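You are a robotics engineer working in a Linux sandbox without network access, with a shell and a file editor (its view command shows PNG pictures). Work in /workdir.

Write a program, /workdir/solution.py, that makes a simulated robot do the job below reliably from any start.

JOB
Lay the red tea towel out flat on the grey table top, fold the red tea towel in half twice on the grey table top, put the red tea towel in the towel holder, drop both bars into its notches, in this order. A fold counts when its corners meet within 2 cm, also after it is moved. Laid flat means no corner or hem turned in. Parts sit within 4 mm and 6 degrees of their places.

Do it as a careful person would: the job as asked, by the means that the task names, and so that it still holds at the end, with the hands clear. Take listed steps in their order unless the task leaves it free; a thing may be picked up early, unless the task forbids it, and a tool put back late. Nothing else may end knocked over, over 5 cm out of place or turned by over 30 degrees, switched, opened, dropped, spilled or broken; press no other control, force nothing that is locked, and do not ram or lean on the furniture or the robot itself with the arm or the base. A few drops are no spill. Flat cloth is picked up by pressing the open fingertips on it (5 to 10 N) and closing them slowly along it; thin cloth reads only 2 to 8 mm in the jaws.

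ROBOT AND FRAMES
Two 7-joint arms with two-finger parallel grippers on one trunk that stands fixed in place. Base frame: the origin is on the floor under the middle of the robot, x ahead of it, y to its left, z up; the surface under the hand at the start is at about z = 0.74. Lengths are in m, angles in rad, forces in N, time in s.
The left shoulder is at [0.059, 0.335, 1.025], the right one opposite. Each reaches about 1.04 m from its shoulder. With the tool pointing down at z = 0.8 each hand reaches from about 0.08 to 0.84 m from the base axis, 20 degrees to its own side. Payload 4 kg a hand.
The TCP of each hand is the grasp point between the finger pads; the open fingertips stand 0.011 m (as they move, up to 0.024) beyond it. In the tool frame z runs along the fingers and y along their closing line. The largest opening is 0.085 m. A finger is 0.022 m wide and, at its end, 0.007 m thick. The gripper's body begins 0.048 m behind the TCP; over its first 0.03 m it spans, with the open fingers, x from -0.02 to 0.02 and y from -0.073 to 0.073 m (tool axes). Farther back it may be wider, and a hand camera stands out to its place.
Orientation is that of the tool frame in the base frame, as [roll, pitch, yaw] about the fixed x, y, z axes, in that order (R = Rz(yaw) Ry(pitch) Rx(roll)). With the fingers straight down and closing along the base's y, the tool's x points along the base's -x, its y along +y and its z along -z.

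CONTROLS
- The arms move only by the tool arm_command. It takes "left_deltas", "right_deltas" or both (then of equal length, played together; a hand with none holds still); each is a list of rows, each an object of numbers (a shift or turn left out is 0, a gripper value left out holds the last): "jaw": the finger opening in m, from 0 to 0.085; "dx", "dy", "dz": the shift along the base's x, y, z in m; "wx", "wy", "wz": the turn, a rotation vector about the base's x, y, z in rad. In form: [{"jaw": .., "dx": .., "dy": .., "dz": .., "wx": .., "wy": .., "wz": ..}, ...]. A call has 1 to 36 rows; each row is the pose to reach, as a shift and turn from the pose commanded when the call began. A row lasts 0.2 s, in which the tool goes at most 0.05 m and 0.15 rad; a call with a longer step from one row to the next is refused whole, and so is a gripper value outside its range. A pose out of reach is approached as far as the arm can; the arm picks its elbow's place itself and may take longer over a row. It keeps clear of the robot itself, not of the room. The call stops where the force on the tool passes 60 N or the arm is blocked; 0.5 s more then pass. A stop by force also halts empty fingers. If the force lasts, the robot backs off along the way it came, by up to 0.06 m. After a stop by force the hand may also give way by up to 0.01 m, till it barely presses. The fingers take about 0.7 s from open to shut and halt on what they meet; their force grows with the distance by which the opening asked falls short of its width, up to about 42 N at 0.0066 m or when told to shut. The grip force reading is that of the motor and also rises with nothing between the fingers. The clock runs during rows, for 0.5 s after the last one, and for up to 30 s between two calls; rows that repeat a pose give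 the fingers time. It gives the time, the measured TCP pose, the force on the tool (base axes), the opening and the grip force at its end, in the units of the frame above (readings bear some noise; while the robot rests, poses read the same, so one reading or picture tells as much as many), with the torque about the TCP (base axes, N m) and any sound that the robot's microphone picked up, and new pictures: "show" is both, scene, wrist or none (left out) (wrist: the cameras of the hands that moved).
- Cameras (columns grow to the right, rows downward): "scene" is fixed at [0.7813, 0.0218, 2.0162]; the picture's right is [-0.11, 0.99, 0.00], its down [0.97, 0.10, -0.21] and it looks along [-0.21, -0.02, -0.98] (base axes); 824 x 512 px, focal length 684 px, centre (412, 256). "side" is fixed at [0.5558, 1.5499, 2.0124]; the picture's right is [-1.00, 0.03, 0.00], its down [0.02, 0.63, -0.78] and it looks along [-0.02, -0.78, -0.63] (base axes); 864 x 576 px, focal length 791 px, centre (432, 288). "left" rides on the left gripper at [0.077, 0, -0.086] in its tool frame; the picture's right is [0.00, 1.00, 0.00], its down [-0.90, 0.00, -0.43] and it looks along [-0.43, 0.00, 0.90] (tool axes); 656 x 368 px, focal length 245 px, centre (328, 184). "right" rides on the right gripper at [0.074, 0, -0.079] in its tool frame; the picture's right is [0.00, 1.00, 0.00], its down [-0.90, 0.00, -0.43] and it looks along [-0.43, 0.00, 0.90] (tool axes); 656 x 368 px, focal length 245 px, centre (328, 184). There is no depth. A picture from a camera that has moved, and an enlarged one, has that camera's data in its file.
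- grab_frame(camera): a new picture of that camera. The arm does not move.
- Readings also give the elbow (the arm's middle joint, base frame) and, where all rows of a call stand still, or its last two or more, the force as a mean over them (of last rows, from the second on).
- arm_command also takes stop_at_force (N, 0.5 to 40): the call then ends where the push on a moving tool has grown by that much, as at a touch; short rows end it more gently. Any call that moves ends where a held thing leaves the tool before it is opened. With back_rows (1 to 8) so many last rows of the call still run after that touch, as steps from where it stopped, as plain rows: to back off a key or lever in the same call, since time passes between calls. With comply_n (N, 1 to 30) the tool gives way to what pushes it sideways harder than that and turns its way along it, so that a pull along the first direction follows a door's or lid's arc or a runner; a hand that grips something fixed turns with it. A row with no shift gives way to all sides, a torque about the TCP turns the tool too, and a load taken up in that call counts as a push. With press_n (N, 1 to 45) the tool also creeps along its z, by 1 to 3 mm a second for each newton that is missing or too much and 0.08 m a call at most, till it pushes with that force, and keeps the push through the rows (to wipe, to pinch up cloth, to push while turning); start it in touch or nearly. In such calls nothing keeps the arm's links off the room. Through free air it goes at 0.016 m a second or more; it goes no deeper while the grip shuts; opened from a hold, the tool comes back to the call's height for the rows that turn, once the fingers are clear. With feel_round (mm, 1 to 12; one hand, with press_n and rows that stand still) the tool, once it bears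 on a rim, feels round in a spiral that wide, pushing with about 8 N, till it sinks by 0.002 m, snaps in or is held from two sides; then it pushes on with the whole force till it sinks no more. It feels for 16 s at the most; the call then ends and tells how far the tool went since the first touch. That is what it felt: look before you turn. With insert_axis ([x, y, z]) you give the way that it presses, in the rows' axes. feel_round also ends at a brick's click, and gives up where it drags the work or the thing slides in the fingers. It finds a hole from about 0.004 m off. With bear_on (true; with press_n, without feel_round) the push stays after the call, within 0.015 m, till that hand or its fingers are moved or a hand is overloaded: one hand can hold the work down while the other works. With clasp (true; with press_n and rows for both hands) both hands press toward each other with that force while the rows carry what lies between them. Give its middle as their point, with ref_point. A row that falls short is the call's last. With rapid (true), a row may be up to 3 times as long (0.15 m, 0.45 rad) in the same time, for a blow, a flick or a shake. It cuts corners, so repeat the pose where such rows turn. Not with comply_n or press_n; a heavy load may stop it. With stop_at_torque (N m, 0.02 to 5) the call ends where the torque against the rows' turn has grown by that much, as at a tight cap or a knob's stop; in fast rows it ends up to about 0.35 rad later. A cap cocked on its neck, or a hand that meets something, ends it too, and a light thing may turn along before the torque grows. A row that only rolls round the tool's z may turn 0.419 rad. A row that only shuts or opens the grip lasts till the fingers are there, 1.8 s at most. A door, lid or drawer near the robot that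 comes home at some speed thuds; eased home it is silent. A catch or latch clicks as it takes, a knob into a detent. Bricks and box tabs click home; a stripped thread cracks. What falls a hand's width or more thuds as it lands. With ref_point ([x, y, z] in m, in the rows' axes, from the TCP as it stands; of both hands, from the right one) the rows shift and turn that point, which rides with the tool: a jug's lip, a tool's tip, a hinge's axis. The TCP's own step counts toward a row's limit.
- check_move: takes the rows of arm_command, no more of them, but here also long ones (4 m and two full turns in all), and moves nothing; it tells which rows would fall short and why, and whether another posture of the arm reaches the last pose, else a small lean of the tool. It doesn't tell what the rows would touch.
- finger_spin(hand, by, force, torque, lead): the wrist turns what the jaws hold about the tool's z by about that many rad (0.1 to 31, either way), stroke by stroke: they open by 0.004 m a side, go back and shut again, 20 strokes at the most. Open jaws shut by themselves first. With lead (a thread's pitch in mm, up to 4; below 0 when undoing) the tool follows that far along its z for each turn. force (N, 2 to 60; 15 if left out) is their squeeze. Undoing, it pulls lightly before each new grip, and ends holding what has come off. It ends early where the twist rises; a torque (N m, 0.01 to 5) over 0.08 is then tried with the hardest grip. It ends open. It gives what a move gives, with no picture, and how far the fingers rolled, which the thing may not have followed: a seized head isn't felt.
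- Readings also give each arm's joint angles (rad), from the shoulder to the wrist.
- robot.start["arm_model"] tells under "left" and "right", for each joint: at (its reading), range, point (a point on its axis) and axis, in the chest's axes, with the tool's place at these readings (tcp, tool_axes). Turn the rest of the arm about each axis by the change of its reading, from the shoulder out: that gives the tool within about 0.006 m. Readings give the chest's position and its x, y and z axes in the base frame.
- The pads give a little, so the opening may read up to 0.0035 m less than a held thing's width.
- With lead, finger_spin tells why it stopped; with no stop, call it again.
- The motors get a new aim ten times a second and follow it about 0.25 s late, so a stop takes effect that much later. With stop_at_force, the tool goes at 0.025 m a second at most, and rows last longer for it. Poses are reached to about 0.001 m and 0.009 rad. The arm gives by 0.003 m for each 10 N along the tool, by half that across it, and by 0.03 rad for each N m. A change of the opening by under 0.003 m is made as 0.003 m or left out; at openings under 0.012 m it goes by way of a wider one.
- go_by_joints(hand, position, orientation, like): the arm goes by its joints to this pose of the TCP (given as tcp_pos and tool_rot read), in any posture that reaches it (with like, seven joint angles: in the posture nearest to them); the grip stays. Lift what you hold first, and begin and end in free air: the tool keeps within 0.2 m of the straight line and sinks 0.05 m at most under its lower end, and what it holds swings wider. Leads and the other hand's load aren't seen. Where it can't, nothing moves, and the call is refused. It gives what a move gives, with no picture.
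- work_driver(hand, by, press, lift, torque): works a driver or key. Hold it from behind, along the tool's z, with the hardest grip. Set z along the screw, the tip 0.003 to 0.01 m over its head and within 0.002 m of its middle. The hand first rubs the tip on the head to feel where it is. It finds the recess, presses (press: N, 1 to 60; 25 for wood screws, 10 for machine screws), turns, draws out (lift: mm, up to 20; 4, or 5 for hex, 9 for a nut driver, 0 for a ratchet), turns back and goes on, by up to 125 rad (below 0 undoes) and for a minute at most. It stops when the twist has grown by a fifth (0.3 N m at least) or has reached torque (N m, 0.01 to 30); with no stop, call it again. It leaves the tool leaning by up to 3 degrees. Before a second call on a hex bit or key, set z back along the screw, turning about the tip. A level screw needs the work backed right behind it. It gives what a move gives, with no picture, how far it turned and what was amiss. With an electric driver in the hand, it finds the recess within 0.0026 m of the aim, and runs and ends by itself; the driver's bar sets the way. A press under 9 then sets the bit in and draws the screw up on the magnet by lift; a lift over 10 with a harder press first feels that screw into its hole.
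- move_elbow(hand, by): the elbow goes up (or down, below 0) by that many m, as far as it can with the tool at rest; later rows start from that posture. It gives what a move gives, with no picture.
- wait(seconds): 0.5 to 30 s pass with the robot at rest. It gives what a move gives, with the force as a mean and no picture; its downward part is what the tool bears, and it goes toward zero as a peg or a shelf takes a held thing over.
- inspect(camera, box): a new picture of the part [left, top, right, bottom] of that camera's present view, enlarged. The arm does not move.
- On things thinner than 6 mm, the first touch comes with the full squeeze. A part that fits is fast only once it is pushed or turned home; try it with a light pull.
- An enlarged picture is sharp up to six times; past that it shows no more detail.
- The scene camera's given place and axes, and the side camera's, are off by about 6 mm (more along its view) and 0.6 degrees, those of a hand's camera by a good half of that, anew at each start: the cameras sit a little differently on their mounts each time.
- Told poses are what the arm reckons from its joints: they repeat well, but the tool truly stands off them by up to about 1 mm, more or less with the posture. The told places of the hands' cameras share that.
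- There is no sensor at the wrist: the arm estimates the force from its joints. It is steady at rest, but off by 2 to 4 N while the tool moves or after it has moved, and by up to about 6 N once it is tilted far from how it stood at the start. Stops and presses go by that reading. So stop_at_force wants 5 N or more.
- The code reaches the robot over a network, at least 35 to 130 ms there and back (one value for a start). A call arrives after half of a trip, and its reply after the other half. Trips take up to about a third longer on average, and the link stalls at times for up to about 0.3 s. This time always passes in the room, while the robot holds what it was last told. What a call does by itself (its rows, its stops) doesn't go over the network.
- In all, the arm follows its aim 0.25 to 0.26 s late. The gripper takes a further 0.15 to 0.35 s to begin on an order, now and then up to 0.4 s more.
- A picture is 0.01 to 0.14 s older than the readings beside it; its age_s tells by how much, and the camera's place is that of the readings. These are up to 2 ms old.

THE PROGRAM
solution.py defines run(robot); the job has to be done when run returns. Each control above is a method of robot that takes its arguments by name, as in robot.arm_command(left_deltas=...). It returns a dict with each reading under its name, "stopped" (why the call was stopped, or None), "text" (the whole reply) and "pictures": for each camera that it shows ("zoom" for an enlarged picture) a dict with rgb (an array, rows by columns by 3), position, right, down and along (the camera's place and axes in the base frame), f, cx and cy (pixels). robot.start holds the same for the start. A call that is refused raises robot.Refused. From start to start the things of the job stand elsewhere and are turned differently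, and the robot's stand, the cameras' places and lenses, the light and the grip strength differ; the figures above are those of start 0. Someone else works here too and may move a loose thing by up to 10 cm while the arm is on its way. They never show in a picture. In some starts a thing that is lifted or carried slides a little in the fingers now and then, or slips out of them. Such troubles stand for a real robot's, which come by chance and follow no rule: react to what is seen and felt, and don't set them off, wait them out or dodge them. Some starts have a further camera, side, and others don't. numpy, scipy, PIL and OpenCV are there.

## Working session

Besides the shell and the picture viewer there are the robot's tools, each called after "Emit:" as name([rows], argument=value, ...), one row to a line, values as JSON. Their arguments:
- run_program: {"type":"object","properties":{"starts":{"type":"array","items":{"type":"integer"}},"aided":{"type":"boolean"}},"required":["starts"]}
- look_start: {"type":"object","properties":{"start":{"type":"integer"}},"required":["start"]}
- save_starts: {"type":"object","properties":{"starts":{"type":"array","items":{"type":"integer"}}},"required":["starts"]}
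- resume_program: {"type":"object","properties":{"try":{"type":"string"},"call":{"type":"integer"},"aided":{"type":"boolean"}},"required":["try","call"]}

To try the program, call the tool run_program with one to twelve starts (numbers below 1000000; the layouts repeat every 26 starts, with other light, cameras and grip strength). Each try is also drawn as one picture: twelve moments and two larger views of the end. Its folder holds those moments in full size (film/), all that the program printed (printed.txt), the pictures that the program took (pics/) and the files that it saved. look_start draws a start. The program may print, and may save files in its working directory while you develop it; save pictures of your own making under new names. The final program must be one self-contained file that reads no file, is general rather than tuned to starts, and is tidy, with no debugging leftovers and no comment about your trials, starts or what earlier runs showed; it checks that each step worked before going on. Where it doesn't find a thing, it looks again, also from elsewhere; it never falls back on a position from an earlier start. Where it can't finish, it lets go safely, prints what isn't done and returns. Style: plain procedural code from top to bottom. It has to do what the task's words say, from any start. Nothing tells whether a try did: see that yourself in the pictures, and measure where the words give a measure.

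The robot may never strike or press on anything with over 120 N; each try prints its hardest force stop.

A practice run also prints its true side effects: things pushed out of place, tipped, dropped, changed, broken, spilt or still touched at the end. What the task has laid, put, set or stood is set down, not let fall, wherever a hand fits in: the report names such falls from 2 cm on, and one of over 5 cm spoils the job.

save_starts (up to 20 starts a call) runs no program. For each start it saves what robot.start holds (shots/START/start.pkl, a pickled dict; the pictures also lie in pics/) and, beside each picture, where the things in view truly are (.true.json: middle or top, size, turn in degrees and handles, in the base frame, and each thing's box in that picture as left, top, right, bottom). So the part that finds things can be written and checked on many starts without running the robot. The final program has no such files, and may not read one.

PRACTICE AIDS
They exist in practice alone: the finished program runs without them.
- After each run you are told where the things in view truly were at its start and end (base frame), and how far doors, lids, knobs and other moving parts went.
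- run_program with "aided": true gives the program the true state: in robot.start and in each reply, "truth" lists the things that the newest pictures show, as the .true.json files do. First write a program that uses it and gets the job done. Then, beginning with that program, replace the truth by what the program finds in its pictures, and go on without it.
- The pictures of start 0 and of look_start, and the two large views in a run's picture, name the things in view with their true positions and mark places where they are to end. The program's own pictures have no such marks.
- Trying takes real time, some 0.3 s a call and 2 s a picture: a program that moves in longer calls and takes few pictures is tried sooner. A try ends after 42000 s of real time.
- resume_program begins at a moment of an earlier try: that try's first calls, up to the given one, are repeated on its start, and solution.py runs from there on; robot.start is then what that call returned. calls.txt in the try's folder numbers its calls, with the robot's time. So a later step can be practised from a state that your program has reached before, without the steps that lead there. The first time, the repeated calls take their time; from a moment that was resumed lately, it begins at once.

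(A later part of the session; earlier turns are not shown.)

```bash
cd /workdir && sed -n 345,416p core.py; cat fold.py
```

```text
    for leg in range(max(len(g) for g in goals.values())):
        starts = ends
        ends = {h: {**starts[h], **(g[leg] if leg < len(g) else {})} for h, g in goals.items()}
        for end in ends.values():
            end["tip"], end["lean"] = np.asarray(end["tip"], float), np.asarray(end["lean"], float)
        parts = np.linspace(0.0, 1.0, 13)
        fine = {h: [paths[h][-1]] + [between(h, starts[h], ends[h], p) for p in parts[1:]] for h in goals}
        loads = np.max([[row_load(a, b, speed) for a, b in zip(f, f[1:])] for f in fine.values()], axis=0)
        total = np.r_[0.0, np.cumsum(loads + 1e-6)]
        for place in np.interp(np.linspace(0.0, total[-1], math.ceil(total[-1]) + 1)[1:], total, range(13)):
            i = min(int(place), 11)
            for h, f in fine.items():
                state = {k: f[i][k] + (f[i + 1][k] - f[i][k]) * (place - i) for k in ("tip", "yaw", "lean")}
                paths[h].append({**state, "jaw": ends[h]["jaw"]})
    return play({h: p[1:] + [p[-1]] * hold for h, p in paths.items()}, **options)


# ---------------------------------------------------------------- seeing

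def project(pic, points):
    d = np.asarray(points, float) - pic["position"]
    depth = np.maximum(d @ pic["along"], 1e-6)
    return np.stack([pic["cx"] + pic["f"] * (d @ pic["right"]) / depth, pic["cy"] + pic["f"] * (d @ pic["down"]) / depth], -1)


def remounted(pic, fix):
    """The picture with its camera shifted and turned a little, both in the camera's own axes."""
    axes = np.array([pic["right"], pic["down"], pic["along"]], float)
    return {**pic, "position": pic["position"] + fix[:3] @ axes, **dict(zip(("right", "down", "along"), turn(fix[3:]) @ axes))}


def grab(camera):
    return note(S["robot"].grab_frame(camera=camera))["pictures"][camera]


def enlarged(hand, pic, points):
    """A new, enlarged picture of the part of pic that holds the points."""
    px, size = project(pic, points), pic["rgb"].shape[1::-1]
    box = np.r_[np.clip(px.min(0), 0, np.subtract(size, 60)), np.clip(px.max(0), 60, size)]
    return note(S["robot"].inspect(camera=hand, box=[int(v) for v in box]), hand)["pictures"]["zoom"]


def over(hand, xy, yaw, height, ahead=0.17):
    """The goal at which the hand's camera is so high over the table and sees xy a little ahead, leaning round it for reach."""
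    outward = unit(xy - SHOULDER[hand][:2])
    for angle in sorted(np.arange(-0.5, 0.9, 0.02), key=abs):
        axes = tool_axes(yaw, angle * outward)
        ray = axes @ [-ahead, 0.0, 1.0]
        tip = at(xy, 0.0) + ray * height / ray[2] - axes @ CAMERA
        span, bend = posture(hand, tip, axes)
        if 0.28 <= span <= 0.708 and bend <= 1.88:
            return {"tip": tip, "yaw": yaw, "lean": angle * outward}
    raise Retry("a place to be looked at is out of reach")


def look(goals):
    """Moves the hands to their goals and gives their cameras' pictures."""
    reply = move(goals, hold=1, show="wrist")
    return {h: reply["pictures"][h] if h in reply["pictures"] else grab(h) for h in goals}


def disc(radius):
    return cv2.getStructuringElement(cv2.MORPH_ELLIPSE, (2 * radius + 1, 2 * radius + 1))


def sample(pic, points):
    """The picture's colours at a grid of points, and which of them it shows clear of the hand's own fingers."""
    px = (project(pic, points) - 0.5).astype(np.float32)
    rows, cols = pic["rgb"].shape[:2]
    shown = (px[..., 0] > 0) & (px[..., 0] < cols - 1) & (px[..., 1] > 0) & (px[..., 1] < rows - 1)
    if "jaw" in pic:
        u, v = np.abs(px[..., 0] - pic["cx"]) / pic["f"], (px[..., 1] - pic["cy"]) / pic["f"]
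# ---------------------------------------------------------------- folding

def pinch_ridge(spots, closing, gap, base=0.0):
    """Presses both fingertips of each hand on the cloth and shuts them evenly, so that a ridge rises at its spot."""
    goals = {}
    for hand, xy in spots.items():
        yaw = pick_yaw(hand, at(xy, 0.0), closing, near=side_yaw(hand))
        lean = level_lean(hand, xy, yaw)
        if lean is None:
            raise Retry("the towel is out of reach")
        low = 0.008 - finger_short(gap) + 0.011 * math.sin(norm(lean))
        goals[hand] = [{"tip": at(xy, base + height), "yaw": yaw, "lean": lean, "jaw": gap} for height in (0.06, 0.02, low)]
    move(goals, speed=0.18)
    play({h: [{**S[h], "jaw": gap * k} for k in [1.0] * 6 + list(np.linspace(1, 0, 8)[1:]) + [0.0]] for h in spots}, press_n=8)
    st("shut")


def strip_y():
    """Where along y the doubled towel is laid: as near the robot's middle as the table, the holder and the bars allow."""
    return np.clip(-0.1, S["table"]["right"] + LONG / 2 + 0.03, S["table"]["left"] - LONG / 2 - 0.04)


def first_fold(box):
    """Lifts the flat towel by its long middle line, so that it hangs doubled, and draws it in over the table's edge."""
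    middle, way, table = box["middle"], box["way"], S["table"]
    for inset, gap in ((0.016, 0.034), (0.022, 0.04), (0.016, 0.03)):
        pinch_ridge({h: middle + SIDE[h] * way * (box["length"] / 2 - inset) for h in HANDS}, across(way), gap)
        if lifts(HANDS):
            break
    else:
        raise Retry("the towel's middle cannot be pinched")
    span, y = norm(S["left"]["tip"] - S["right"]["tip"]), strip_y()
    move({h: {**goal, "yaw": side_yaw(h)} for h, goal in pair(middle[0], 0.21, span - 0.006, y).items()}, speed=0.15); st("hang")
    check_hold(*HANDS)
    draw_in(span - 0.003, SHORT / 2, table["front"] + SHORT / 2 - 0.01, 0.01, y)
    let_go(jaw=0.014)


def corner_near(view, guess, u, v):
    """The corner of the outline near guess whose two edges face along u and v."""
    if view is not None:
        inside = guess - 0.045 * u - 0.025 * v
        inside = inside + u * (edge_from(view, inside, u, 0.008) - 0.022)
        corner = inside + 0.022 * u + v * edge_from(view, inside, v, 0.01)
        if norm(corner - guess) < 0.03:
            return corner
    raise Retry("the towel is not where it was")


def corners_of(box):
    """The outline's corners: those behind along the box's way, then those ahead, each with the one on its left first."""
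    sides = [(end * box["way"], side * across(box["way"])) for end in (-1, 1) for side in (1, -1)]
    return np.array([corner_near(box["view"], box["middle"] + (u * box["length"] + v * box["breadth"]) / 2, u, v) for u, v in sides])


def take_end(corner, way):
    """Pinches the right end of the first fold with the right hand; gives how far from the fold's edge it holds."""
    out, yaw = -across(way), heading(way) + math.pi
    for depth in (0.024, 0.03, 0.036):
        pic = look({"right": {**over("right", corner + END_INSET * way, yaw, 0.24, 0.2), "jaw": 0.06}, "left": park("left", corner[1] + LONG / 2)})["right"]
        view = cloth_view([pic], corner - 0.13, corner + 0.13, 0.006)
        log("corner", corner, corner_near(view, corner, -way, out)); show("fold", view, pics=[pic])
        corner = corner_near(view, corner, -way, out)
        pinch({"right": (corner + END_INSET * way, -out, depth, yaw)})
        if lifts(["right"]):
            return depth
    raise Retry("the doubled towel is not firmly held")


def take_flap(way, hem_length):
    """Swings the held end over like a door, so that its loose corners hang free, and takes those by their faces with the left hand."""
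    out, start = -across(way), S["right"]["tip"][:2]
    legs = [{"tip": at(start + ahead * way - back * out, height), "yaw": heading(way) + math.pi - angle, "lean": lean * way} for ahead, back, height, angle, lean in SWING]
    sag = 0.285 + 0.455 * (reach_lean("right", legs[-1]["tip"], legs[-1]["lean"]) @ way)
    corner = legs[-1]["tip"] + np.r_[hem_length * math.sin(sag) * way - 0.008 * out, -hem_length * math.cos(sag)]
    hem, inward, fingers = (np.r_[-math.sin(a) * way, math.cos(a)] for a in (sag - 0.12, sag - 0.12 + math.pi / 2, 0.5 + math.pi / 2))
    grip = {"yaw": heading(way) + 0.35, "lean": (0.5 - math.pi / 2) * way, "jaw": 0.085}
    move({"right": legs[:3]}, speed=0.15)
    middle = corner + 0.08 * hem + 0.012 * np.r_[out, 0.0]
    move({"right": legs[3:], "left": [{}, {**grip, "tip": middle - 0.1 * fingers}]}, speed=0.15, hold=1); krel("flap", corner); snaps("flap")
    for depth in (0.03, 0.042):
        check_hold("right")
        move({"left": [{"tip": middle + depth * inward - 0.075 * fingers, "jaw": 0.085}, {"tip": middle + depth * inward}]}, speed=0.12, hold=1); krel("in", corner); snaps("in")
        move({"left": [{"jaw": 0.03}, {}, {"tip": corner + P["off"] * hem + depth * inward}]}, speed=0.08); krel("down", corner)
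        move({"left": [{"jaw": 0.0}, {}]}); krel("K", corner); st("K"); snaps("K")
        if width("left") > FIRM:
            return depth
        move({"left": [{"jaw": 0.085}, {}, {}]})
    raise Retry("the hanging corners are not firmly held")


def held_depth(pic, planned):
    """How far the hem lies behind the left hand's fingertips, as the right hand's camera sees it."""
    x, z = np.meshgrid(np.arange(0.014, 0.032, 0.001), np.arange(0.0, 0.06, 0.0005))
    axes, rgb = tool_pose("left")[1], np.asarray(pic["rgb"], np.float32)
    tinted = {**pic, "rgb": np.dstack(tints(rgb, np.ones(rgb.shape[:2], bool)))}
    tint, shown = sample(tinted, tip_of("left") + x[..., None] * axes[:, 0] - z[..., None] * axes[:, 2])
    red, yellow, light = np.moveaxis(tint, -1, 0)
    bare = ndimage.binary_opening((red < np.where(light < -0.9, 0.4, 0.1)) | (yellow > 0.6 * red + 0.06), np.ones((4, 1))) & shown
    depths = z[bare.argmax(0), 0][bare.any(0) & (bare.argmax(0) > 12)]
    log("depths", depths, (tc()[2:] - tip_of("left")) @ axes if "truth" in S else "")
    return float(np.median(depths)) + 0.002 if len(depths) > 6 else planned


def second_fold(strip):
    """Carries the right end of the doubled towel over in both hands and lays it on the left end; gives the middle of the stack."""
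    way, out = strip["way"], -across(strip["way"])
    near_right, far_right, near_left, far_left = corners_of(strip)
    pinched = take_end(far_right, way)
    breadth = (far_right - near_right) @ out
    depth = take_flap(way, breadth - pinched + 0.005)

    def goals(short, heights, tilt, roll=0.0):
        right = at(far_left - (pinched - 0.002) * out - (END_INSET + short) * way, heights[0])
        left = at(near_left + (0.02 + P["off"] - 0.012 * math.cos(roll)) * out - (depth + short) * way, heights[1])
        return {"right": {"tip": right, "yaw": heading(way), "lean": reach_lean("right", right, min(0.3, 2 * short) * way, way if short > 0.1 else None)},
                "left": {"tip": left, "yaw": heading(way) + math.pi / 2 + roll, "lean": 0.17 * out - tilt * way}}

    move(together(goals(0.2, (0.2, 0.19), 0.7, -1.4), goals(0.31, (0.15, 0.14), 0.55, -P["down"])), speed=0.15, hold=1); st("curl"); kin()
    check_hold(*HANDS)
    pics = look(together(goals(0.22, (0.18, 0.18), 0.55, -P["down"] / 2), goals(0.13, (0.145, 0.16), 0.55))); st("level"); kin()
    check_hold(*HANDS)
    view = cloth_view([pics["left"]], near_left - [0.06, 0.08], np.minimum(near_left + [0.13, 0.06], [2.0, S["table"]["left"]]), 0.008)
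    shift = corner_near(view, near_left, way, -out) - near_left
    show("level", view, marks=[near_left, near_left + shift], pics=list(pics.values())); keep("levelr", pics["right"]["rgb"])
    near_left, far_left, depth = near_left + shift, far_left + shift, held_depth(pics["right"], depth)
    log("shift", shift, near_left, "depth", depth)
    move(together(*(goals(short - P["over"], heights, tilt) for short, heights, tilt in LANDING)), speed=0.1); st("landed"); kin()
    check_hold(*HANDS)
    left, right, ahead, aside = S["left"]["tip"], S["right"]["tip"], np.r_[way, 0.0], np.r_[out, 0.0]
    move({"left": [{}, {}, {"jaw": 0.022, "tip": left + 0.006 * UP}, {}, {}, {}, {"tip": left + 0.04 * ahead + 0.012 * UP}, {"tip": at(left + 0.06 * ahead, 0.1)}, park("left", near_left[1] - 0.1)],
          "right": [{"jaw": 0.012, "tip": right + 0.002 * aside + 0.001 * UP}, {}, {}, {}, {}, {}, {"tip": at(right + 0.002 * aside, 0.05)}, {"tip": at(right - 0.03 * ahead, 0.12)}]})
    st("free")
    return (near_left + far_left) / 2 - way * strip["length"] / 4


def see_stack(hand, middle, way, base=0.0):
    """Looks at the twice folded towel from above; gives the rectangle that fits it."""
    for _ in range(4):
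        pic = look({hand: {**over(hand, middle, math.pi + wrap(heading(way) - math.pi / 2, math.pi), 0.32, 0.2), "jaw": 0.085}})[hand]
        view = cloth_view([pic], middle - 0.3, middle + 0.3, base + 0.008)
        if view is None:
            break
        show("stack", view, pics=[pic]); log("gaps", gaps())
        if view["free"].all() and norm(view["middle"] - middle) < 0.04:
            return outline_box(view, way)
        middle = view["middle"]
    raise Retry("the folded towel is not seen whole")


def check_shape(box, length, breadth, slack, what):
    """Makes sure that the outline is a rectangle of about that size, as it is only when the layers lie on each other."""
    sides(box, length, breadth, what)
    if max(abs(box["length"] - length), abs(box["breadth"] - breadth), box["short"] - 0.003, box["spill"] - 0.002) > slack:
        raise Retry("the corners of the %s do not meet" % what)


def trail(hold, course, end, down):
    """Points (xy, course) on which to lead the towel, like a trailer, until it lies straight along down behind end."""
    axle, path = hold - 0.17 * along(course), []
    while not path or (end - hold) @ along(down) > 0.0025 and len(path) < 250:
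        wish = down - math.atan((axle - end) @ across(along(down)) / 0.18)
        hold = hold + 0.005 * along(course + np.clip(3 * wrap(wish - course), -0.6, 0.6))
        course += wrap(heading(hold - axle) - course)
        axle = hold - 0.17 * along(course)
        path.append((hold, course))
    return path[::-6][::-1]


def into_holder(box):
    """Takes the folded towel by the middle of its second fold and leads it over the holder's side wall, its open end trailing."""
    way, holder = box["way"], S["holder"]
    down = holder[2] - math.pi / 2
    edge = box["middle"] + way * edge_from(box["view"], box["middle"], way, 0.015)
    if not pinch({"right": (edge, -way, 0.027, heading(way) + 1.5 * math.pi)}):
        raise Retry("the folded towel is not firmly held")
    jw("right", "carry")
    end = holder[:2] + along(down) * (box["length"] / 2 - 0.02)
    goals = []
    for i, (xy, course) in enumerate(trail(S["right"]["tip"][:2], heading(way), end, down)):
        height = min(0.03 * (i + 1.5), np.interp(norm(end - xy), [0.0, 0.03, 0.12, 0.2], [0.024, 0.035, 0.065, 0.07]))
        goals.append({"tip": at(xy, height), "yaw": course + 1.5 * math.pi, "lean": (0.0, 0.0)})
    for part in (goals[:2], goals[2:]):
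        if part:
            move({"right": part}, speed=0.12); st("carry"); log("gaps", gaps())
        check_hold("right")
    let_go(["right"], jaw=0.03)


def check_in_holder(length, breadth):
    """Makes sure that the towel lies inside the holder's walls, folded as it was."""
    holder = S["holder"]
    box = see_stack("right", holder[:2], along(holder[2] - math.pi / 2), 0.008); st("in")
    own = (box["view"]["outline"] - holder[:2]) @ np.array([along(holder[2]), across(along(holder[2]))]).T
    if np.any(np.abs(own) > HOLDER / 2 - 0.008):
        raise Retry("the towel does not lie inside the holder")
    check_shape(box, length, breadth, P["slack3"], "towel in the holder")


def fetch_back():
    """Lifts the towel out of the holder or off its wall, if it lies there, and puts it on the free part of the table."""
    for _ in range(4):
        holder, _ = see_holder()
        pic = look({"right": over("right", holder[:2] + [0.0, 0.1], math.pi, 0.44, 0.22)})["right"]
        view = cloth_view([pic], holder[:2] - 0.3, holder[:2] + [0.3, 0.55], 0.015)
        show("fetch", view)
        if view is None:
            return
        cells = np.argwhere(view["mask"][::4, ::4]) * 4
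        points, depth = cells * view["cell"] + view["low"], ndimage.distance_transform_edt(view["mask"])[tuple(cells.T)] * view["cell"]
        beyond = np.max(np.abs((points - holder[:2]) @ np.array([along(holder[2]), across(along(holder[2]))]).T) - HOLDER / 2, axis=1)
        if beyond.min() > 0.0:
            return
        best = np.argmax(np.minimum(depth, 0.03) + np.minimum(np.abs(beyond), 0.06))
        move({"left": park("left", S["table"]["middle"])})
        pinch_ridge({"right": points[best]}, [0.0, 1.0], 0.05, 0.016 if beyond[best] < 0 else 0.006)
        if holds("right"):
            move({"right": {"tip": at(points[best], 0.55)}}, speed=0.15)
        put_down()
```

```bash
cd /workdir && cat main.py find.py; ls tools runs | tr '\n' ' ' | cut -c1-3000
```

```text
# ---------------------------------------------------------------- the job

def find_holder():
    """Finds the holder roughly in the first pictures, or else in new ones with the hands moved aside."""
    pics = [S["now"]["pictures"][name] for name in ("scene", "right", "left")]
    for y in (0.45, 0.15, None):
        for pic in pics:
            if (pose := rough_holder(pic, *EVERYWHERE)) is not None:
                return pose
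        if y is not None:
            pics = list(look({h: {"tip": at([0.4, SIDE[h] * y], 0.4), "yaw": math.pi} for h in HANDS}).values()) + [grab("scene")]
    raise Trouble("the holder is not found")


def table_edges(pics):
    x, y = S["holder"][:2]
    return np.array([table_edge(pics, (0.12, y + 0.26), (x - 0.1, y + 0.7), 0, 1),
                     table_edge(pics, (x - 0.2, y + 0.55), (x + 0.25, y + 1.0), 1, -1)], float)


def set_zone(near, left, right):
    S["wall"] = left - TABLE[1]
    S["table"] = {"near": near, "front": max(near + 0.035, 0.37), "far": near + TABLE[0], "left": left, "right": right,
                  "middle": max((left + right) / 2, right + LONG / 2 + 0.025)}


def find_zone(scene):
    """Finds the table's near and left edges and the room that holder and bars leave; an edge counts once two looks agree on it."""
    x, y = S["holder"][:2]
    seen = [table_edges([scene])]
    near, left = np.where(np.isnan(seen[0]), (x - 0.3, y + 0.8), seen[0])
    set_zone(near, left, y + HOLDER[1] / 2)
    edges = np.full(2, np.nan)
    for step in (0.1, 0.03, 0.17, 0.0):
        seen.append(table_edges(survey_pictures(S["table"]["front"] + step)))
        edges = np.where(np.isnan(edges) & (np.abs(seen[-1] - seen[:-1]) < 0.035).any(0), seen[-1], edges)
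        log("edges", seen[0], seen[-1])
        if not np.isnan(edges).any():
            break
    else:
        raise Trouble("the table's edges are not found")
    xy = S["holder"][:2] - [0.12, 0.0]
    pic = look({"right": over("right", xy, math.pi, 0.47)})["right"]
    pose = rough_holder(pic, xy - 0.4, xy + 0.4)
    S["holder"] = S["holder"] if pose is None else pose
    ends = [bar[1] + abs(math.sin(bar[2])) * BAR / 2 for bar in rough_bars(pic, xy - 0.4, xy + 0.4)]
    set_zone(*edges, max([p[1] for p in box_corners(S["holder"], HOLDER, 0.0)] + ends))
    log("zone", {k: round(float(v), 3) for k, v in S["table"].items()}, S["holder"], np.array(ends))


def find_things():
    """Finds the holder, the table's edges and the free room on the table."""
    for _ in range(3):
        try:
            S["holder"] = find_holder()
            find_zone(S["robot"].start["pictures"]["scene"])
            return
        except Retry as why:
            log("again:", str(why)[:70])
            go_home()
    raise Trouble("the table cannot be looked over")


def stow_towel():
    """Lays the towel flat, folds it twice and puts it in the holder; whenever a check fails, it begins again."""
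    carried = False
    for attempt in range(P["attempts"]):
        try:
            if carried:
                let_go(["right"])
                fetch_back()
                carried = False
            if attempt:
                recover()
            flat = lay_flat(); log("FLAT")
            length, breadth = flat["length"] / 2, flat["breadth"] / 2
            first_fold(flat); log("FOLD1")
            strip = measure(survey(), 0.004)
            check_shape(strip, flat["length"] + 0.001, breadth, P["slack1"], "first fold")
            middle = second_fold(strip); log("FOLD2")
            down = along(see_holder()[0][2] - math.pi / 2)
            stack = see_stack("right", middle, down); st("stack")
            check_shape(stack, length, breadth, P["slack2"], "second fold")
            carried = True
            into_holder(stack); log("IN")
            check_in_holder(length, breadth)
            return
        except Retry as why:
            log("AGAIN:", str(why)[:70])
    raise Trouble("the folds did not come right")


def clear_hands():
    """Sets down what a hand still holds, and takes both hands clear of the things."""
    try:
        if "table" in S and any(holds(hand) for hand in HANDS):
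            recover()
        move({h: {"tip": at(S[h]["tip"], max(0.25, S[h]["tip"][2] - TOP)), "jaw": 0.06} for h in HANDS})
    except Retry:
        go_home()


def run(robot):
    S.update(robot=robot, arms=robot.start["arm_model"]); begin(robot)
    note(robot.start)
    for hand in HANDS:
        read_hand(hand)
    steps = [(find_things, "finding the things"), (stow_towel, "laying, folding and stowing the towel"), (drop_bars, "dropping the bars into their notches")]
    try:
        while steps:
            steps[0][0]()
            steps.pop(0)
        print("The towel lies folded in the holder, and both bars sit in their notches."); log("BARS")
    except (Trouble, Retry) as why:
        print("Not done: %s (%s)." % ("; ".join(name for _, name in steps), why)); log("TROUBLE", why)
    clear_hands()
    st("end"); log("gaps", gaps(), truth_of("towel holder"), truth_of("dark wooden bar"))
# ---------------------------------------------------------------- finding the table, the holder and the bars

def ramp(values, zero, one):
    return np.clip((values - zero) / (one - zero), 0.0, 1.0)


def looks_like(rgb, shown):
    """How much each place looks like the table, the holder's pale wood and a bar's dark wood, from 0 to 1."""
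    red, yellow, light = tints(rgb, shown)
    return {"table": ramp(np.hypot(red, yellow), 0.13, 0.07) * ramp(np.abs(light), 0.7, 0.45),
            "holder": ramp(yellow, 0.08, 0.42) * ramp(red, 0.8, 0.6),
            "bar": ramp(red, 0.1, 0.3) * ramp(red, 0.95, 0.75) * ramp(light, -0.05, -0.3) * ramp(yellow - 0.5 * red, 0.25, 0.15) * ramp(yellow - 0.3 * red, -0.03, 0.03)}


def table_edge(pics, low, high, axis, sign):
    """Where between low and high the grey top begins (sign 1) or ends (sign -1) along x (axis 0) or y (axis 1); None if not seen."""
    cell, steps, seen = 0.002, 0.0, 0.0
    for pic in pics:
        rgb, shown = from_above(pic, low, high, 0.0, cell)
        if shown.sum() > 500:
            rgb = cv2.blur(rgb, (7, 1) if axis == 0 else (1, 7))
            grey, plain = looks_like(rgb, shown)["table"] > 0.3, tints(rgb, shown)[0] < 0.4
            tone, grey, plain, shown = (np.moveaxis(a, axis, 0)[::-sign] for a in (np.log(rgb + 6.0), grey, plain, shown))
            shown = ndimage.binary_erosion(shown[:-4] & shown[4:], np.ones((1, 9)))
            change = np.minimum(np.linalg.norm(tone[4:] - tone[:-4], axis=2), 0.15)
            steps, seen = steps + (change * (shown & grey[:-4] & plain[4:])).sum(1), seen + shown.sum(1)
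    rows = np.arange(low[axis], high[axis], cell)[::-sign][2:-2]
    step = steps / np.maximum(seen, 100) * np.ones(len(rows))
    sharp = np.flatnonzero(step > max(0.05, 0.7 * step.max()))
    return float(np.mean(rows[sharp[sharp < sharp[0] + 5]])) if len(sharp) else None


def best_match(pic, kind, low, high, height, shape, ring, angles):
    """Candidates (score, x, y, angle), the best first, for a filled rectangle of that kind with a clear ring round it."""
    cell = 0.004
    rgb, shown = from_above(pic, low, high, height, cell)
    likeness = looks_like(cv2.GaussianBlur(rgb, (0, 0), 0.5), shown)[kind].astype(np.float32)
    field = np.where(shown, likeness - 0.5, 0.0).astype(np.float32)
    reach = np.arange(-(k := int(norm(shape) / 2 / cell) + 8), k + 1) * cell
    x, y = np.meshgrid(reach, reach, indexing="ij")
    scores = []
    for angle in angles:
        out = np.maximum(np.abs(x * math.cos(angle) + y * math.sin(angle)) - shape[0] / 2, np.abs(y * math.cos(angle) - x * math.sin(angle)) - shape[1] / 2)
        inside, outside = (out < 0) & (out > -0.012), (out > 0.004) & (out < 0.004 + ring)
        scores.append(cv2.filter2D(field, -1, (inside / inside.sum() - outside / outside.sum()).astype(np.float32), borderType=cv2.BORDER_CONSTANT))
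    score, turned = np.max(scores, 0), np.argmax(scores, 0)
    peaks = np.argwhere((score == ndimage.maximum_filter(score, 7)) & (score > 0.3))
    return sorted(((score[i, j], low[0] + i * cell, low[1] + j * cell, angles[turned[i, j]]) for i, j in peaks), reverse=True)


def placed(pose, points):
    """Points given in a thing's own axes, in the base frame."""
    return pose[:2] + np.outer(points[:, 0], along(pose[2])) + np.outer(points[:, 1], across(along(pose[2])))


def fit_edges(pic, kind, pose, model):
    """Refines a pose (x, y, angle, height of the foot) by edge points (u, v, top, bottom, outward u, outward v); None if they don't fit."""
    pose, model, eye = np.array(pose, float), np.array(model, float), np.array(pic["position"])
    rgb, shown = from_above(pic, pose[:2] - 0.3, pose[:2] + 0.3, 0.0, 0.004)
    for reach in (0.021, 0.006, 0.003):
        steps = np.arange(-reach - 0.003, reach + 0.0031, 0.00025)
        points, normals = placed(pose, model), placed(np.r_[0.0, 0.0, pose[2]], model[:, 4:])
        z = TOP + np.where(np.sum((eye[:2] - points) * normals, 1) < 0, model[:, 2], model[:, 3])
        xy = points[:, None] + steps[:, None] * normals[:, None]
        colours, free = sample(pic, np.dstack([xy, np.broadcast_to(z[:, None] + pose[3], xy.shape[:2])]))
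        like = looks_like(np.vstack([colours.reshape(-1, 3), rgb[shown]]), np.r_[np.zeros(free.size, bool), np.ones(shown.sum(), bool)])
        like = like[kind][:free.size].reshape(free.shape)
        slope = np.abs(ndimage.gaussian_filter1d(colours[..., 0] - colours[..., 2], 3, axis=1, order=1, mode="nearest"))
        edge = (slope / (np.median(slope.max(1)) + 1e-6))[:, 12:-12] * ramp(like[:, :-24] - like[:, 24:], 0.1, 0.4)
        edge *= free[:, :-24] & free[:, 24:]
        good = edge.max(1) > 0.35
        if min(np.sum(good & (model[:, 4:] @ side > 0.5)) for side in ((1, 0), (-1, 0), (0, 1), (0, -1))) < 3:
            return None
        rays = ((points + steps[12:-12][edge.argmax(1)][:, None] * normals - eye[:2]) / (eye[2] - z - pose[3])[:, None])[good]

        def misfit(p):
            return np.sum((eye[:2] + rays * (eye[2] - z[good] - p[3])[:, None] - placed(p, model[good])) * normals[good], 1)

        fit = optimize.least_squares(misfit, pose, loss="soft_l1" if reach > 0.01 else "cauchy", f_scale=0.0006)
        pose = fit.x
    S["fit"] = (kind, int(good.sum()), len(good), round(float(np.median(np.abs(fit.fun))), 5))
    return pose if np.median(np.abs(fit.fun)) < 0.0012 and good.mean() > 0.35 else None


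def rough_holder(pic, low, high):
    """The holder's pose (x, y, angle of its short sides, 0), or None."""
    found = best_match(pic, "holder", low, high, RIM, HOLDER, 0.016, np.radians(np.arange(-45, 46, 3)))
    return np.r_[found[0][1:], 0.0] if found else None


def exact_holder(pic, pose):
    clear = [v for v in np.linspace(-0.156, 0.156, 53) if abs(abs(v) - NOTCH_AT - 0.003) > 0.032]
    model = [(s * HOLDER[0] / 2, v, RIM, 0.0, s, 0) for s in (-1, 1) for v in clear]
    model += [(u, s * HOLDER[1] / 2, RIM, 0.0, 0, s) for s in (-1, 1) for u in np.linspace(-0.11, 0.11, 25)]
    return fit_edges(pic, "holder", pose, model)


def rough_bars(pic, low, high):
    """The poses (x, y, angle, height of the foot) of the bars that the picture shows, the plainest first."""
    found, bars, eye = [], [], np.array(pic["position"])
    for foot in (0.0, 0.02, NOTCH_FLOOR - 0.004, 0.055):
        matches = best_match(pic, "bar", low, high, foot + CAP / 2, (BAR, SHAFT), 0.008, np.radians(np.arange(-88, 91, 2)))
        found += [(*match, foot) for match in matches]

    def differ(a, b):
        sight = [(p[:2] - eye[:2]) * (eye[2] - TOP) / (eye[2] - TOP - p[3]) for p in (a, b)]
        return abs((sight[0] - sight[1]) @ across(along(b[2]))) > 0.02 or abs(wrap(a[2] - b[2], math.pi)) > 0.4

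    for score, *pose in sorted(found, reverse=True):
        if score > 0.42 and all(differ(np.array(pose), bar) for bar in bars):
            bars.append(np.array(pose))
    return bars[:2]


def exact_bar(pic, pose):
    model = [(u, s * SHAFT / 2, (CAP + SHAFT) / 2, (CAP - SHAFT) / 2, 0, s) for s in (-1, 1) for u in np.linspace(-0.105, 0.105, 12)]
    model += [(s * BAR / 2, v, CAP - 0.001, 0.001, s, 0) for s in (-1, 1) for v in np.linspace(-0.007, 0.007, 10)]
    return fit_edges(pic, "bar", pose, model)
runs: 002_start0 003_start0 004_start1 004_start10 004_start11 004_start12 004_start2 004_start3 004_start4 004_start5 004_start6 004_start7 004_start8 004_start9 005_start11 005_start18 005_start3 005_start5 005_start7 005_start9 006_start11 007_start11 008_start11 009_start11 010_start11 011_start11 012_start0 012_start18 012_start3 012_start4 012_start7 012_start9 013_start18 014_start18 015_start18 016_start18 017_start18 018_start18 019_start18 020_start18 021_start0 021_start18 021_start3 021_start4 021_start7 021_start9 022_start18 023_start0 023_start1 023_start13 023_start17 023_start6 023_start9 024_start0 024_start13 024_start18 024_start3 024_start4 024_start9 025_start13 026_start13 027_start0 027_start13 027_start18 027_start3 027_start4 027_start9 028_start11 028_start13 028_start18 028_start4 028_start7 028_start9 029_start0 030_start13 030_start18 030_start3 030_start4 030_start7 030_start9 031_start13 032_start13 033_start13 034_start13 035_start13 036_start13 037_start13 038_start13 039_start13 040_start4 041_start13 042_start13 043_start13 044_start13 045_start0 045_start15 045_start18 045_start3 045_start4 045_start7 046_start13 047_start13 048_start13 049_start13 050_start13 051_start13 052_start13 053_start0 053_start13 053_start18 053_start3 053_start7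 053_start9 054_start13 055_start13 056_start13 057_start13 058_start13 059_start13 060_start13 061_start13 062_start13 063_start13 064_start13 065_start13 066_start13 067_start13 068_start0 068_start10 068_start3 068_start4 068_start6 068_start9 069_start0 070_start6 071_start0 072_start0 073_start0 074_start0 075_start0 076_start1 076_start11 076_start12 076_start14 076_start15 076_start16 076_start18 076_start19 076_start2 076_start5 076_start7 076_start8  tools: __pycache__ barchk.py barchk2.py barchk3.py bars_068.py brief.py cloth_021.py cloth_024.py cloth_028.py cloth_030.py cloth_045.py cloth_052.py cloth_053.py cloth_056.py cloth_075.py cloth_old.py core_052.py core_056.py corners.py crop.py damage.py ed.py exp009.py exp_049.py exp_051.py exp_062.py exp_064.py exp_066.py f1scan.py f2scan.py fake.py fake2.py fake3.py flatfit.py fold_021.py fold_024.py fold_028.py fold_030.py fold_042.py fold_043.py fold_045.py fold_052.py fold_053.py fold_056.py fold_060.py fold_066.py fold_068.py fold_075.py guard.py ik.py ikfit.py last.sh main_052.py main_053.py main_060.py main_066.py main_075.py mont.py names.py short.py solution_045.py solution_051.py solution_full.py tbars.py tbars2.py tedge.py tfind.py tfind2.py twist.py viewpkl.py 
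```

```bash
cd /workdir && cat bars.py; diff cloth.py tools/cloth_075.py; cat tools/brief.py
```

```text
# ---------------------------------------------------------------- the bars

def box_corners(pose, size, height):
    """The corners of a level rectangle round a pose."""
    return [at(p, height) for p in placed(pose, np.array([[-1, -1], [-1, 1], [1, 1], [1, -1]]) * size / 2)]


def see_holder():
    """Measures the holder from above with the right hand's camera; gives its pose and the enlarged picture."""
    for tries in range(5):
        guess = S["holder"]
        jaw = 0.0 if holds("right") else 0.085
        pic = look({"right": {**over("right", guess[:2], math.pi, 0.44 + 0.02 * tries, 0.22), "jaw": jaw}})["right"]
        pose = rough_holder(pic, guess[:2] - 0.35, guess[:2] + 0.35)
        if pose is not None and norm(pose[:2] - guess[:2]) < 0.025:
            pic = enlarged("right", pic, box_corners(pose, HOLDER + (0.13, 0.08), RIM))
            exact = exact_holder(pic, pose)
            keep("holder", pic["rgb"]); dump("holder", pic); log("holder", pose, exact is not None and exact.round(4).tolist(), S.get("fit"), truth_of("towel holder"))
            if exact is not None:
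                S["holder"] = np.r_[exact[:3], 0.0]
                return S["holder"], pic
        elif pose is None:
            pose = rough_holder(grab("scene"), *EVERYWHERE)
        S["holder"] = guess if pose is None else pose
    raise Trouble("the holder is not found")


def notch_line(holder, side):
    """The pose of a bar that sits in the holder's left (side 1) or right (side -1) pair of notches."""
    return np.r_[holder[:2] + side * NOTCH_AT * across(along(holder[2])), holder[2], NOTCH_FLOOR - (CAP - SHAFT) / 2]


def lies_on(bar, line):
    return norm(bar[:2] - line[:2]) < 0.05 and abs((bar[:2] - line[:2]) @ across(along(line[2]))) < 0.015 and abs(wrap(bar[2] - line[2], math.pi)) < 0.1


def shows_bar(pic, line):
    """Whether the picture shows a bar's dark wood along most of the line."""
    low, cell = line[:2] - 0.2, 0.002
    likeness = looks_like(*from_above(pic, low, low + 0.4, line[3] + (CAP + SHAFT) / 2, cell))["bar"]
    spots = placed(line, np.outer(np.linspace(-0.13, 0.13, 53), [1.0, 0.0]))
    return ndimage.map_coordinates(likeness, ((spots - low) / cell).T, order=1).mean() > 0.3


def sits(bar, line):
    """Whether a measured bar lies where a seated one does."""
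    if bar is None:
        return False
    off = np.r_[(bar - line)[:2] @ turn([0, 0, line[2]])[:2, :2], wrap(bar[2] - line[2], math.pi), bar[3] - line[3]]
    log("seated?", off.round(4).tolist(), S.get("fit"))
    return bool(np.all(np.abs(off) < [0.003, 0.004, 0.025, 0.005]))


def loose_bars(holder, taken):
    """Yields rough poses of bars that are not in their notches, looking in one place after the other."""
    for offset in ((-0.2, 0.0), (0.0, 0.0), None, (-0.1, 0.25), (0.2, 0.0)):
        if offset is None:
            bars = rough_bars(grab("scene"), *EVERYWHERE)
        else:
            xy = holder[:2] + offset
            bars = rough_bars(look({"right": {**over("right", xy, math.pi, 0.4), "jaw": 0.05}})["right"], xy - 0.35, xy + 0.35)
        log("bars at", offset, [b.round(3).tolist() for b in bars])
        yield from (bar for bar in sorted(bars, key=lambda b: (b[3] < 0.03, b[0])) if not any(lies_on(bar, line) for line in taken))


def see_bar(guess):
    """Measures a bar from close above; None if it is not there."""
    for _ in range(3):
        yaw = math.pi + wrap(guess[2] + math.pi / 2, math.pi)
        pic = look({"right": {**over("right", guess[:2], yaw, guess[3] + 0.24, 0.1), "jaw": 0.05}})["right"]
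        bars = rough_bars(pic, guess[:2] - 0.28, guess[:2] + 0.28)
        bar = min(bars, key=lambda b: norm(b[:2] - guess[:2]) + 2 * abs((b[:2] - guess[:2]) @ across(along(guess[2]))), default=None)
        if bar is None:
            return None
        if norm(bar[:2] - guess[:2]) < 0.025:
            pic = enlarged("right", pic, box_corners(bar, np.array([BAR + 0.07, 0.12]), bar[3]))
            exact = exact_bar(pic, bar)
            keep("bar", pic["rgb"]); dump("bar", pic); log("bar", bar, exact is not None and exact.round(4).tolist(), S.get("fit"), truth_of("dark wooden bar"))
            if exact is not None:
                return np.r_[exact[:3], exact[3] if exact[3] > 0.006 else 0.0]
        guess = bar
    return None


def bar_grip(pose, yaw, offset, pitch, lift=0.0):
    """The hand's goal on a bar's shaft, so far from its middle and leaning along it by pitch."""
    tip = at(pose[:2] + offset * along(yaw), pose[3] + CAP / 2 + lift) + (0.008 - 0.008 * abs(pitch)) * tool_axes(yaw, pitch * along(yaw))[:, 2]
    return {"tip": tip, "yaw": yaw, "lean": pitch * along(yaw)}


def plan_grip(bar, line, holder):
    """Yaws at the bar and at its notches, offset and pitch with which the arm reaches both and the fingers clear the prongs."""
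    prongs = placed(holder, np.array([(u * HOLDER[0] / 2, v * NOTCH_AT + w) for u in (-1, 1) for v in (-1, 1) for w in (-0.02, 0.0, 0.02)]))
    plans = []
    for yaws in ((wrap(bar[2], math.pi) + i * math.pi, line[2] + j * math.pi) for i in range(3) for j in range(3)):
        for offset in np.linspace(-0.06, 0.06, 13):
            near = np.abs((prongs - bar[:2] - offset * along(yaws[0])) @ np.array([along(yaws[0]), across(along(yaws[0]))]).T)
            touches = np.any((near[:, 0] < 0.026) & (near[:, 1] < 0.054))
            for pitch in np.linspace(-0.5, 0.5, 11):
                plans.append((abs(offset) * 8 + abs(pitch) + touches + 0.05 * abs(yaws[0] - yaws[1]) + 0.1 * abs(yaws[1] - math.pi), *yaws, offset, pitch))
    for _, first, second, offset, pitch in sorted(plans):
        goals = [bar_grip(pose, yaw, offset, pitch, lift) for pose, yaw in ((bar, first), (line, second)) for lift in (0.0, 0.08)]
        spans = [posture("right", g["tip"], tool_axes(g["yaw"], g["lean"])) for g in goals]
        if all(0.277 < s < 0.71 and b < 1.88 for s, b in spans) and all(yaw_room("right", g["tip"], g["yaw"]) > 0.3 for g in goals):
            return first, second, offset, pitch
    raise Retry("a bar is out of reach")


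def lower(goal):
    """Lowers the right hand gently to its goal; gives by how much something keeps it higher."""
    move({"right": goal}, speed=0.02, stop_at_force=6)
    return tip_of("right")[2] - goal["tip"][2]


def check_bar_held():
    if not SHAFT - 0.005 < width("right") < SHAFT + 0.002:
        raise Retry("the bar is not in the hand")


def rise(height):
    move({"right": {"tip": at(S["right"]["tip"], max(height, S["right"]["tip"][2] - TOP))}})


def set_bar(bar, side):
    """Takes a bar and lowers it into a pair of notches, shifting it lengthwise if an end cap lands on the prongs."""
    line = notch_line(S["holder"], side)
    first, second, offset, pitch = plan_grip(bar, line, S["holder"])
    log("plan", first, second, offset, pitch)
    move({"right": [{**bar_grip(bar, first, offset, pitch, 0.09), "jaw": 0.026}, bar_grip(bar, first, offset, pitch, 0.025)]})
    if lower(bar_grip(bar, first, offset, pitch)) > 0.005:
        raise Retry("the fingers met something beside the bar")
    move({"right": [{"jaw": 0.0}, {}, {}, {}]})
    check_bar_held()
    carry = CARRY - line[3]
    move({"right": [bar_grip(bar, first, offset, pitch, max(0.01, CARRY - bar[3])), bar_grip(line, second, offset, pitch, carry)]}, speed=0.12)
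    check_bar_held()
    line = notch_line(see_holder()[0], side)
    second += wrap(line[2] - second, math.pi)
    move({"right": [bar_grip(line, second, offset, pitch, carry), bar_grip(line, second, offset, pitch, 0.032)]}, speed=0.12)
    check_bar_held()
    heights = []
    for shift in (0.0, 0.003, -0.003, 0.006, -0.006, 0.01, -0.01, 0.0):
        goal = bar_grip(line, second, offset + shift, pitch)
        if heights:
            move({"right": [{"tip": S["right"]["tip"] + 0.005 * UP}, {"tip": goal["tip"] + (heights[-1] + 0.005) * UP}]})
        heights.append(lower(goal)); log("shift", shift, "high", heights[-1])
        if heights[-1] < max(0.007, heights[0] - 0.006):
            return


def drop_bars():
    """Goes on until the pictures show a bar seated in each pair of notches."""
    for _ in range(8):
        try:
            holder, pic = see_holder()
            lines = {side: notch_line(holder, side) for side in (-1, 1)}
            taken = [side for side, line in lines.items() if shows_bar(pic, line)]
            seated = [side for side, line in lines.items() if len(taken) == 2 and (sits(exact_bar(pic, line), line) or sits(see_bar(line), line))]
            log("seated", seated, "taken", taken)
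            if len(seated) == 2:
                return
            side = next(s for s in lines if s not in (seated if len(taken) == 2 else taken))
            guesses = [lines[side]] if side in taken else loose_bars(holder, [lines[s] for s in taken])
            bar = next((b for b in map(see_bar, guesses) if b is not None), None)
            if bar is None:
                raise Retry("no loose bar is seen")
            set_bar(bar, side)
        except Retry as why:
            log("again:", str(why)[:70])
            if holds("right"):
                lower({"tip": at(S["right"]["tip"], 0.003)})
        move({"right": [{"jaw": 0.026}, {}, {}, {}]})
        rise(0.14)
    raise Trouble("the bars are not both in their notches")
253c253
<     """Lets the held cloth hang beyond the table's near edge and draws it in over that edge, until the hands are at x = end and so low."""
---
>     """Lets the held cloth hang beyond the table's near edge and draws it in over that edge, until the hands are at x = end."""
255,256c255,256
<     legs = [pair(x, z, span, y) for x, z in ((near - 0.04, length + 0.04), (near - 0.04, max(0.08, length - 0.13)), (near + 0.04, max(0.065, 1.3 * low)),
<                                                (min(near + 0.13, end - 0.03), max(0.028, 1.45 * low)), (end - 0.01, max(0.016, low)), (end, low))]
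---
>     legs = [pair(x, z, span, y) for x, z in ((near - 0.04, length + 0.04), (near - 0.04, max(0.08, length - 0.13)), (near + 0.04, 0.065),
>                                                (min(near + 0.13, end - 0.03), max(low, 0.028)), (end - 0.01, max(low, 0.016)), (end, low))]
384c384
<     draw_in(span - 0.002, SHORT, S["table"]["front"] + SHORT - 0.02 - 0.25 * P["high"], P["high"])
---
>     draw_in(span - 0.002, SHORT, S["table"]["front"] + SHORT - 0.02, 0.008)
386,387c386
<         tips = {h: at(S[h]["tip"], 0.6 * P["high"]) for h in HANDS}
<         move({h: [{"tip": tip}, {"jaw": 0.04, "tip": tip + [0.018, 0.0, 0.0]}, {}, {}, {}, {"tip": at(tip + [0.06, 0.0, 0.0], 0.01)}] for h, tip in tips.items()}, speed=0.08)
---
>         move({h: [{"jaw": 0.04, "tip": S[h]["tip"] + [0.018, 0.0, 0.0]}, {}, {}, {}, {"tip": S[h]["tip"] + [0.055, 0.0, 0.0]}] for h in HANDS}, speed=0.08)
import sys,ast,re,numpy as np
for r in sys.argv[1:]:
    L=open(r+'/log.txt').read().split('\n'); print('==',r); out=[]
    for j,l in enumerate(L):
        if l.startswith('['):
            tag=l[1:l.index(']')]; w='/'.join(str(round(float(x)*1000,1)) if float(x)<.02 else '-' for x in re.findall(r'w=([0-9.]+)',l)); t=re.search(r't=([0-9.]+)',l).group(1)
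            if tag in ('survey',): out.append('\n t'+t.split('.')[0])
            elif tag in ('shut','taut','laid','lifted','fold2','hang','end'): out.append(f'{tag}({w})')
        elif l.startswith(('spread','span','hem span','diagonal span')): out.append(l.replace(' ','=').replace('diagonal=span','diag'))
        elif l.startswith(('again','weak','TROUBLE','FLAT','FOLD','IN','BARS','   off')): out.append('<'+l.strip()[:70]+'>')
        elif l.startswith('box'): out.append('box'+' '.join(l.split(']')[1].split()[:5]))
        elif l.startswith('gaps') and (L[j-1].startswith(('FOLD','box')) or 1) and '[' in l: out.append('g'+str([int(x*1000) for x in ast.literal_eval(l[5:l.index(']')+1])]).replace(' ',''))
    print(*out)
```

```bash
cd /workdir && cp tools/cloth_075.py /tmp/c75.py && ls runs/075_start0 runs/074_start0 runs/009_start11 runs/010_start11 runs/031_start13 | tr '\n' ' ' | cut -c1-2500; ls data | head -30
```

```text
runs/009_start11: calls.txt film.png log.txt printed.txt solution.py v01_pressl.jpg v02_pressr.jpg v03_ironedl.jpg v04_ironedr.jpg v05_survey.jpg v05_survey.pkl v06_shutl.jpg v07_shutr.jpg v08_upl.jpg v09_upr.jpg v10_survey.jpg v10_survey.pkl v11_shutl.jpg v12_shutr.jpg v13_upl.jpg v14_upr.jpg v15_survey.jpg v15_survey.pkl  runs/010_start11: calls.txt film.png log.txt printed.txt solution.py v01_pressl.jpg v02_pressr.jpg v03_ironedl.jpg v04_ironedr.jpg v05_pressl.jpg v06_pressr.jpg v07_ironedl.jpg v08_ironedr.jpg v09_side.jpg v10_far.jpg  runs/031_start13: calls.txt film film.png log.txt pics printed.txt solution.py v01_strip.jpg  runs/074_start0: calls.txt film film.png joints.pkl log.txt pics printed.txt solution.py v01_fold.jpg v01_fold.pkl v02_level.jpg v02_level.pkl v03_levelr.jpg v04_stack.jpg v04_stack.pkl v05_side.jpg v05_side.pkl  runs/075_start0: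 calls.txt film film.png joints.pkl log.txt pics printed.txt solution.py v01_fold.jpg v01_fold.pkl v02_level.jpg v02_level.pkl v03_levelr.jpg v04_stack.jpg v04_stack.pkl v05_side.jpg v05_side.pkl ls: cannot access 'data': No such file or directory
```

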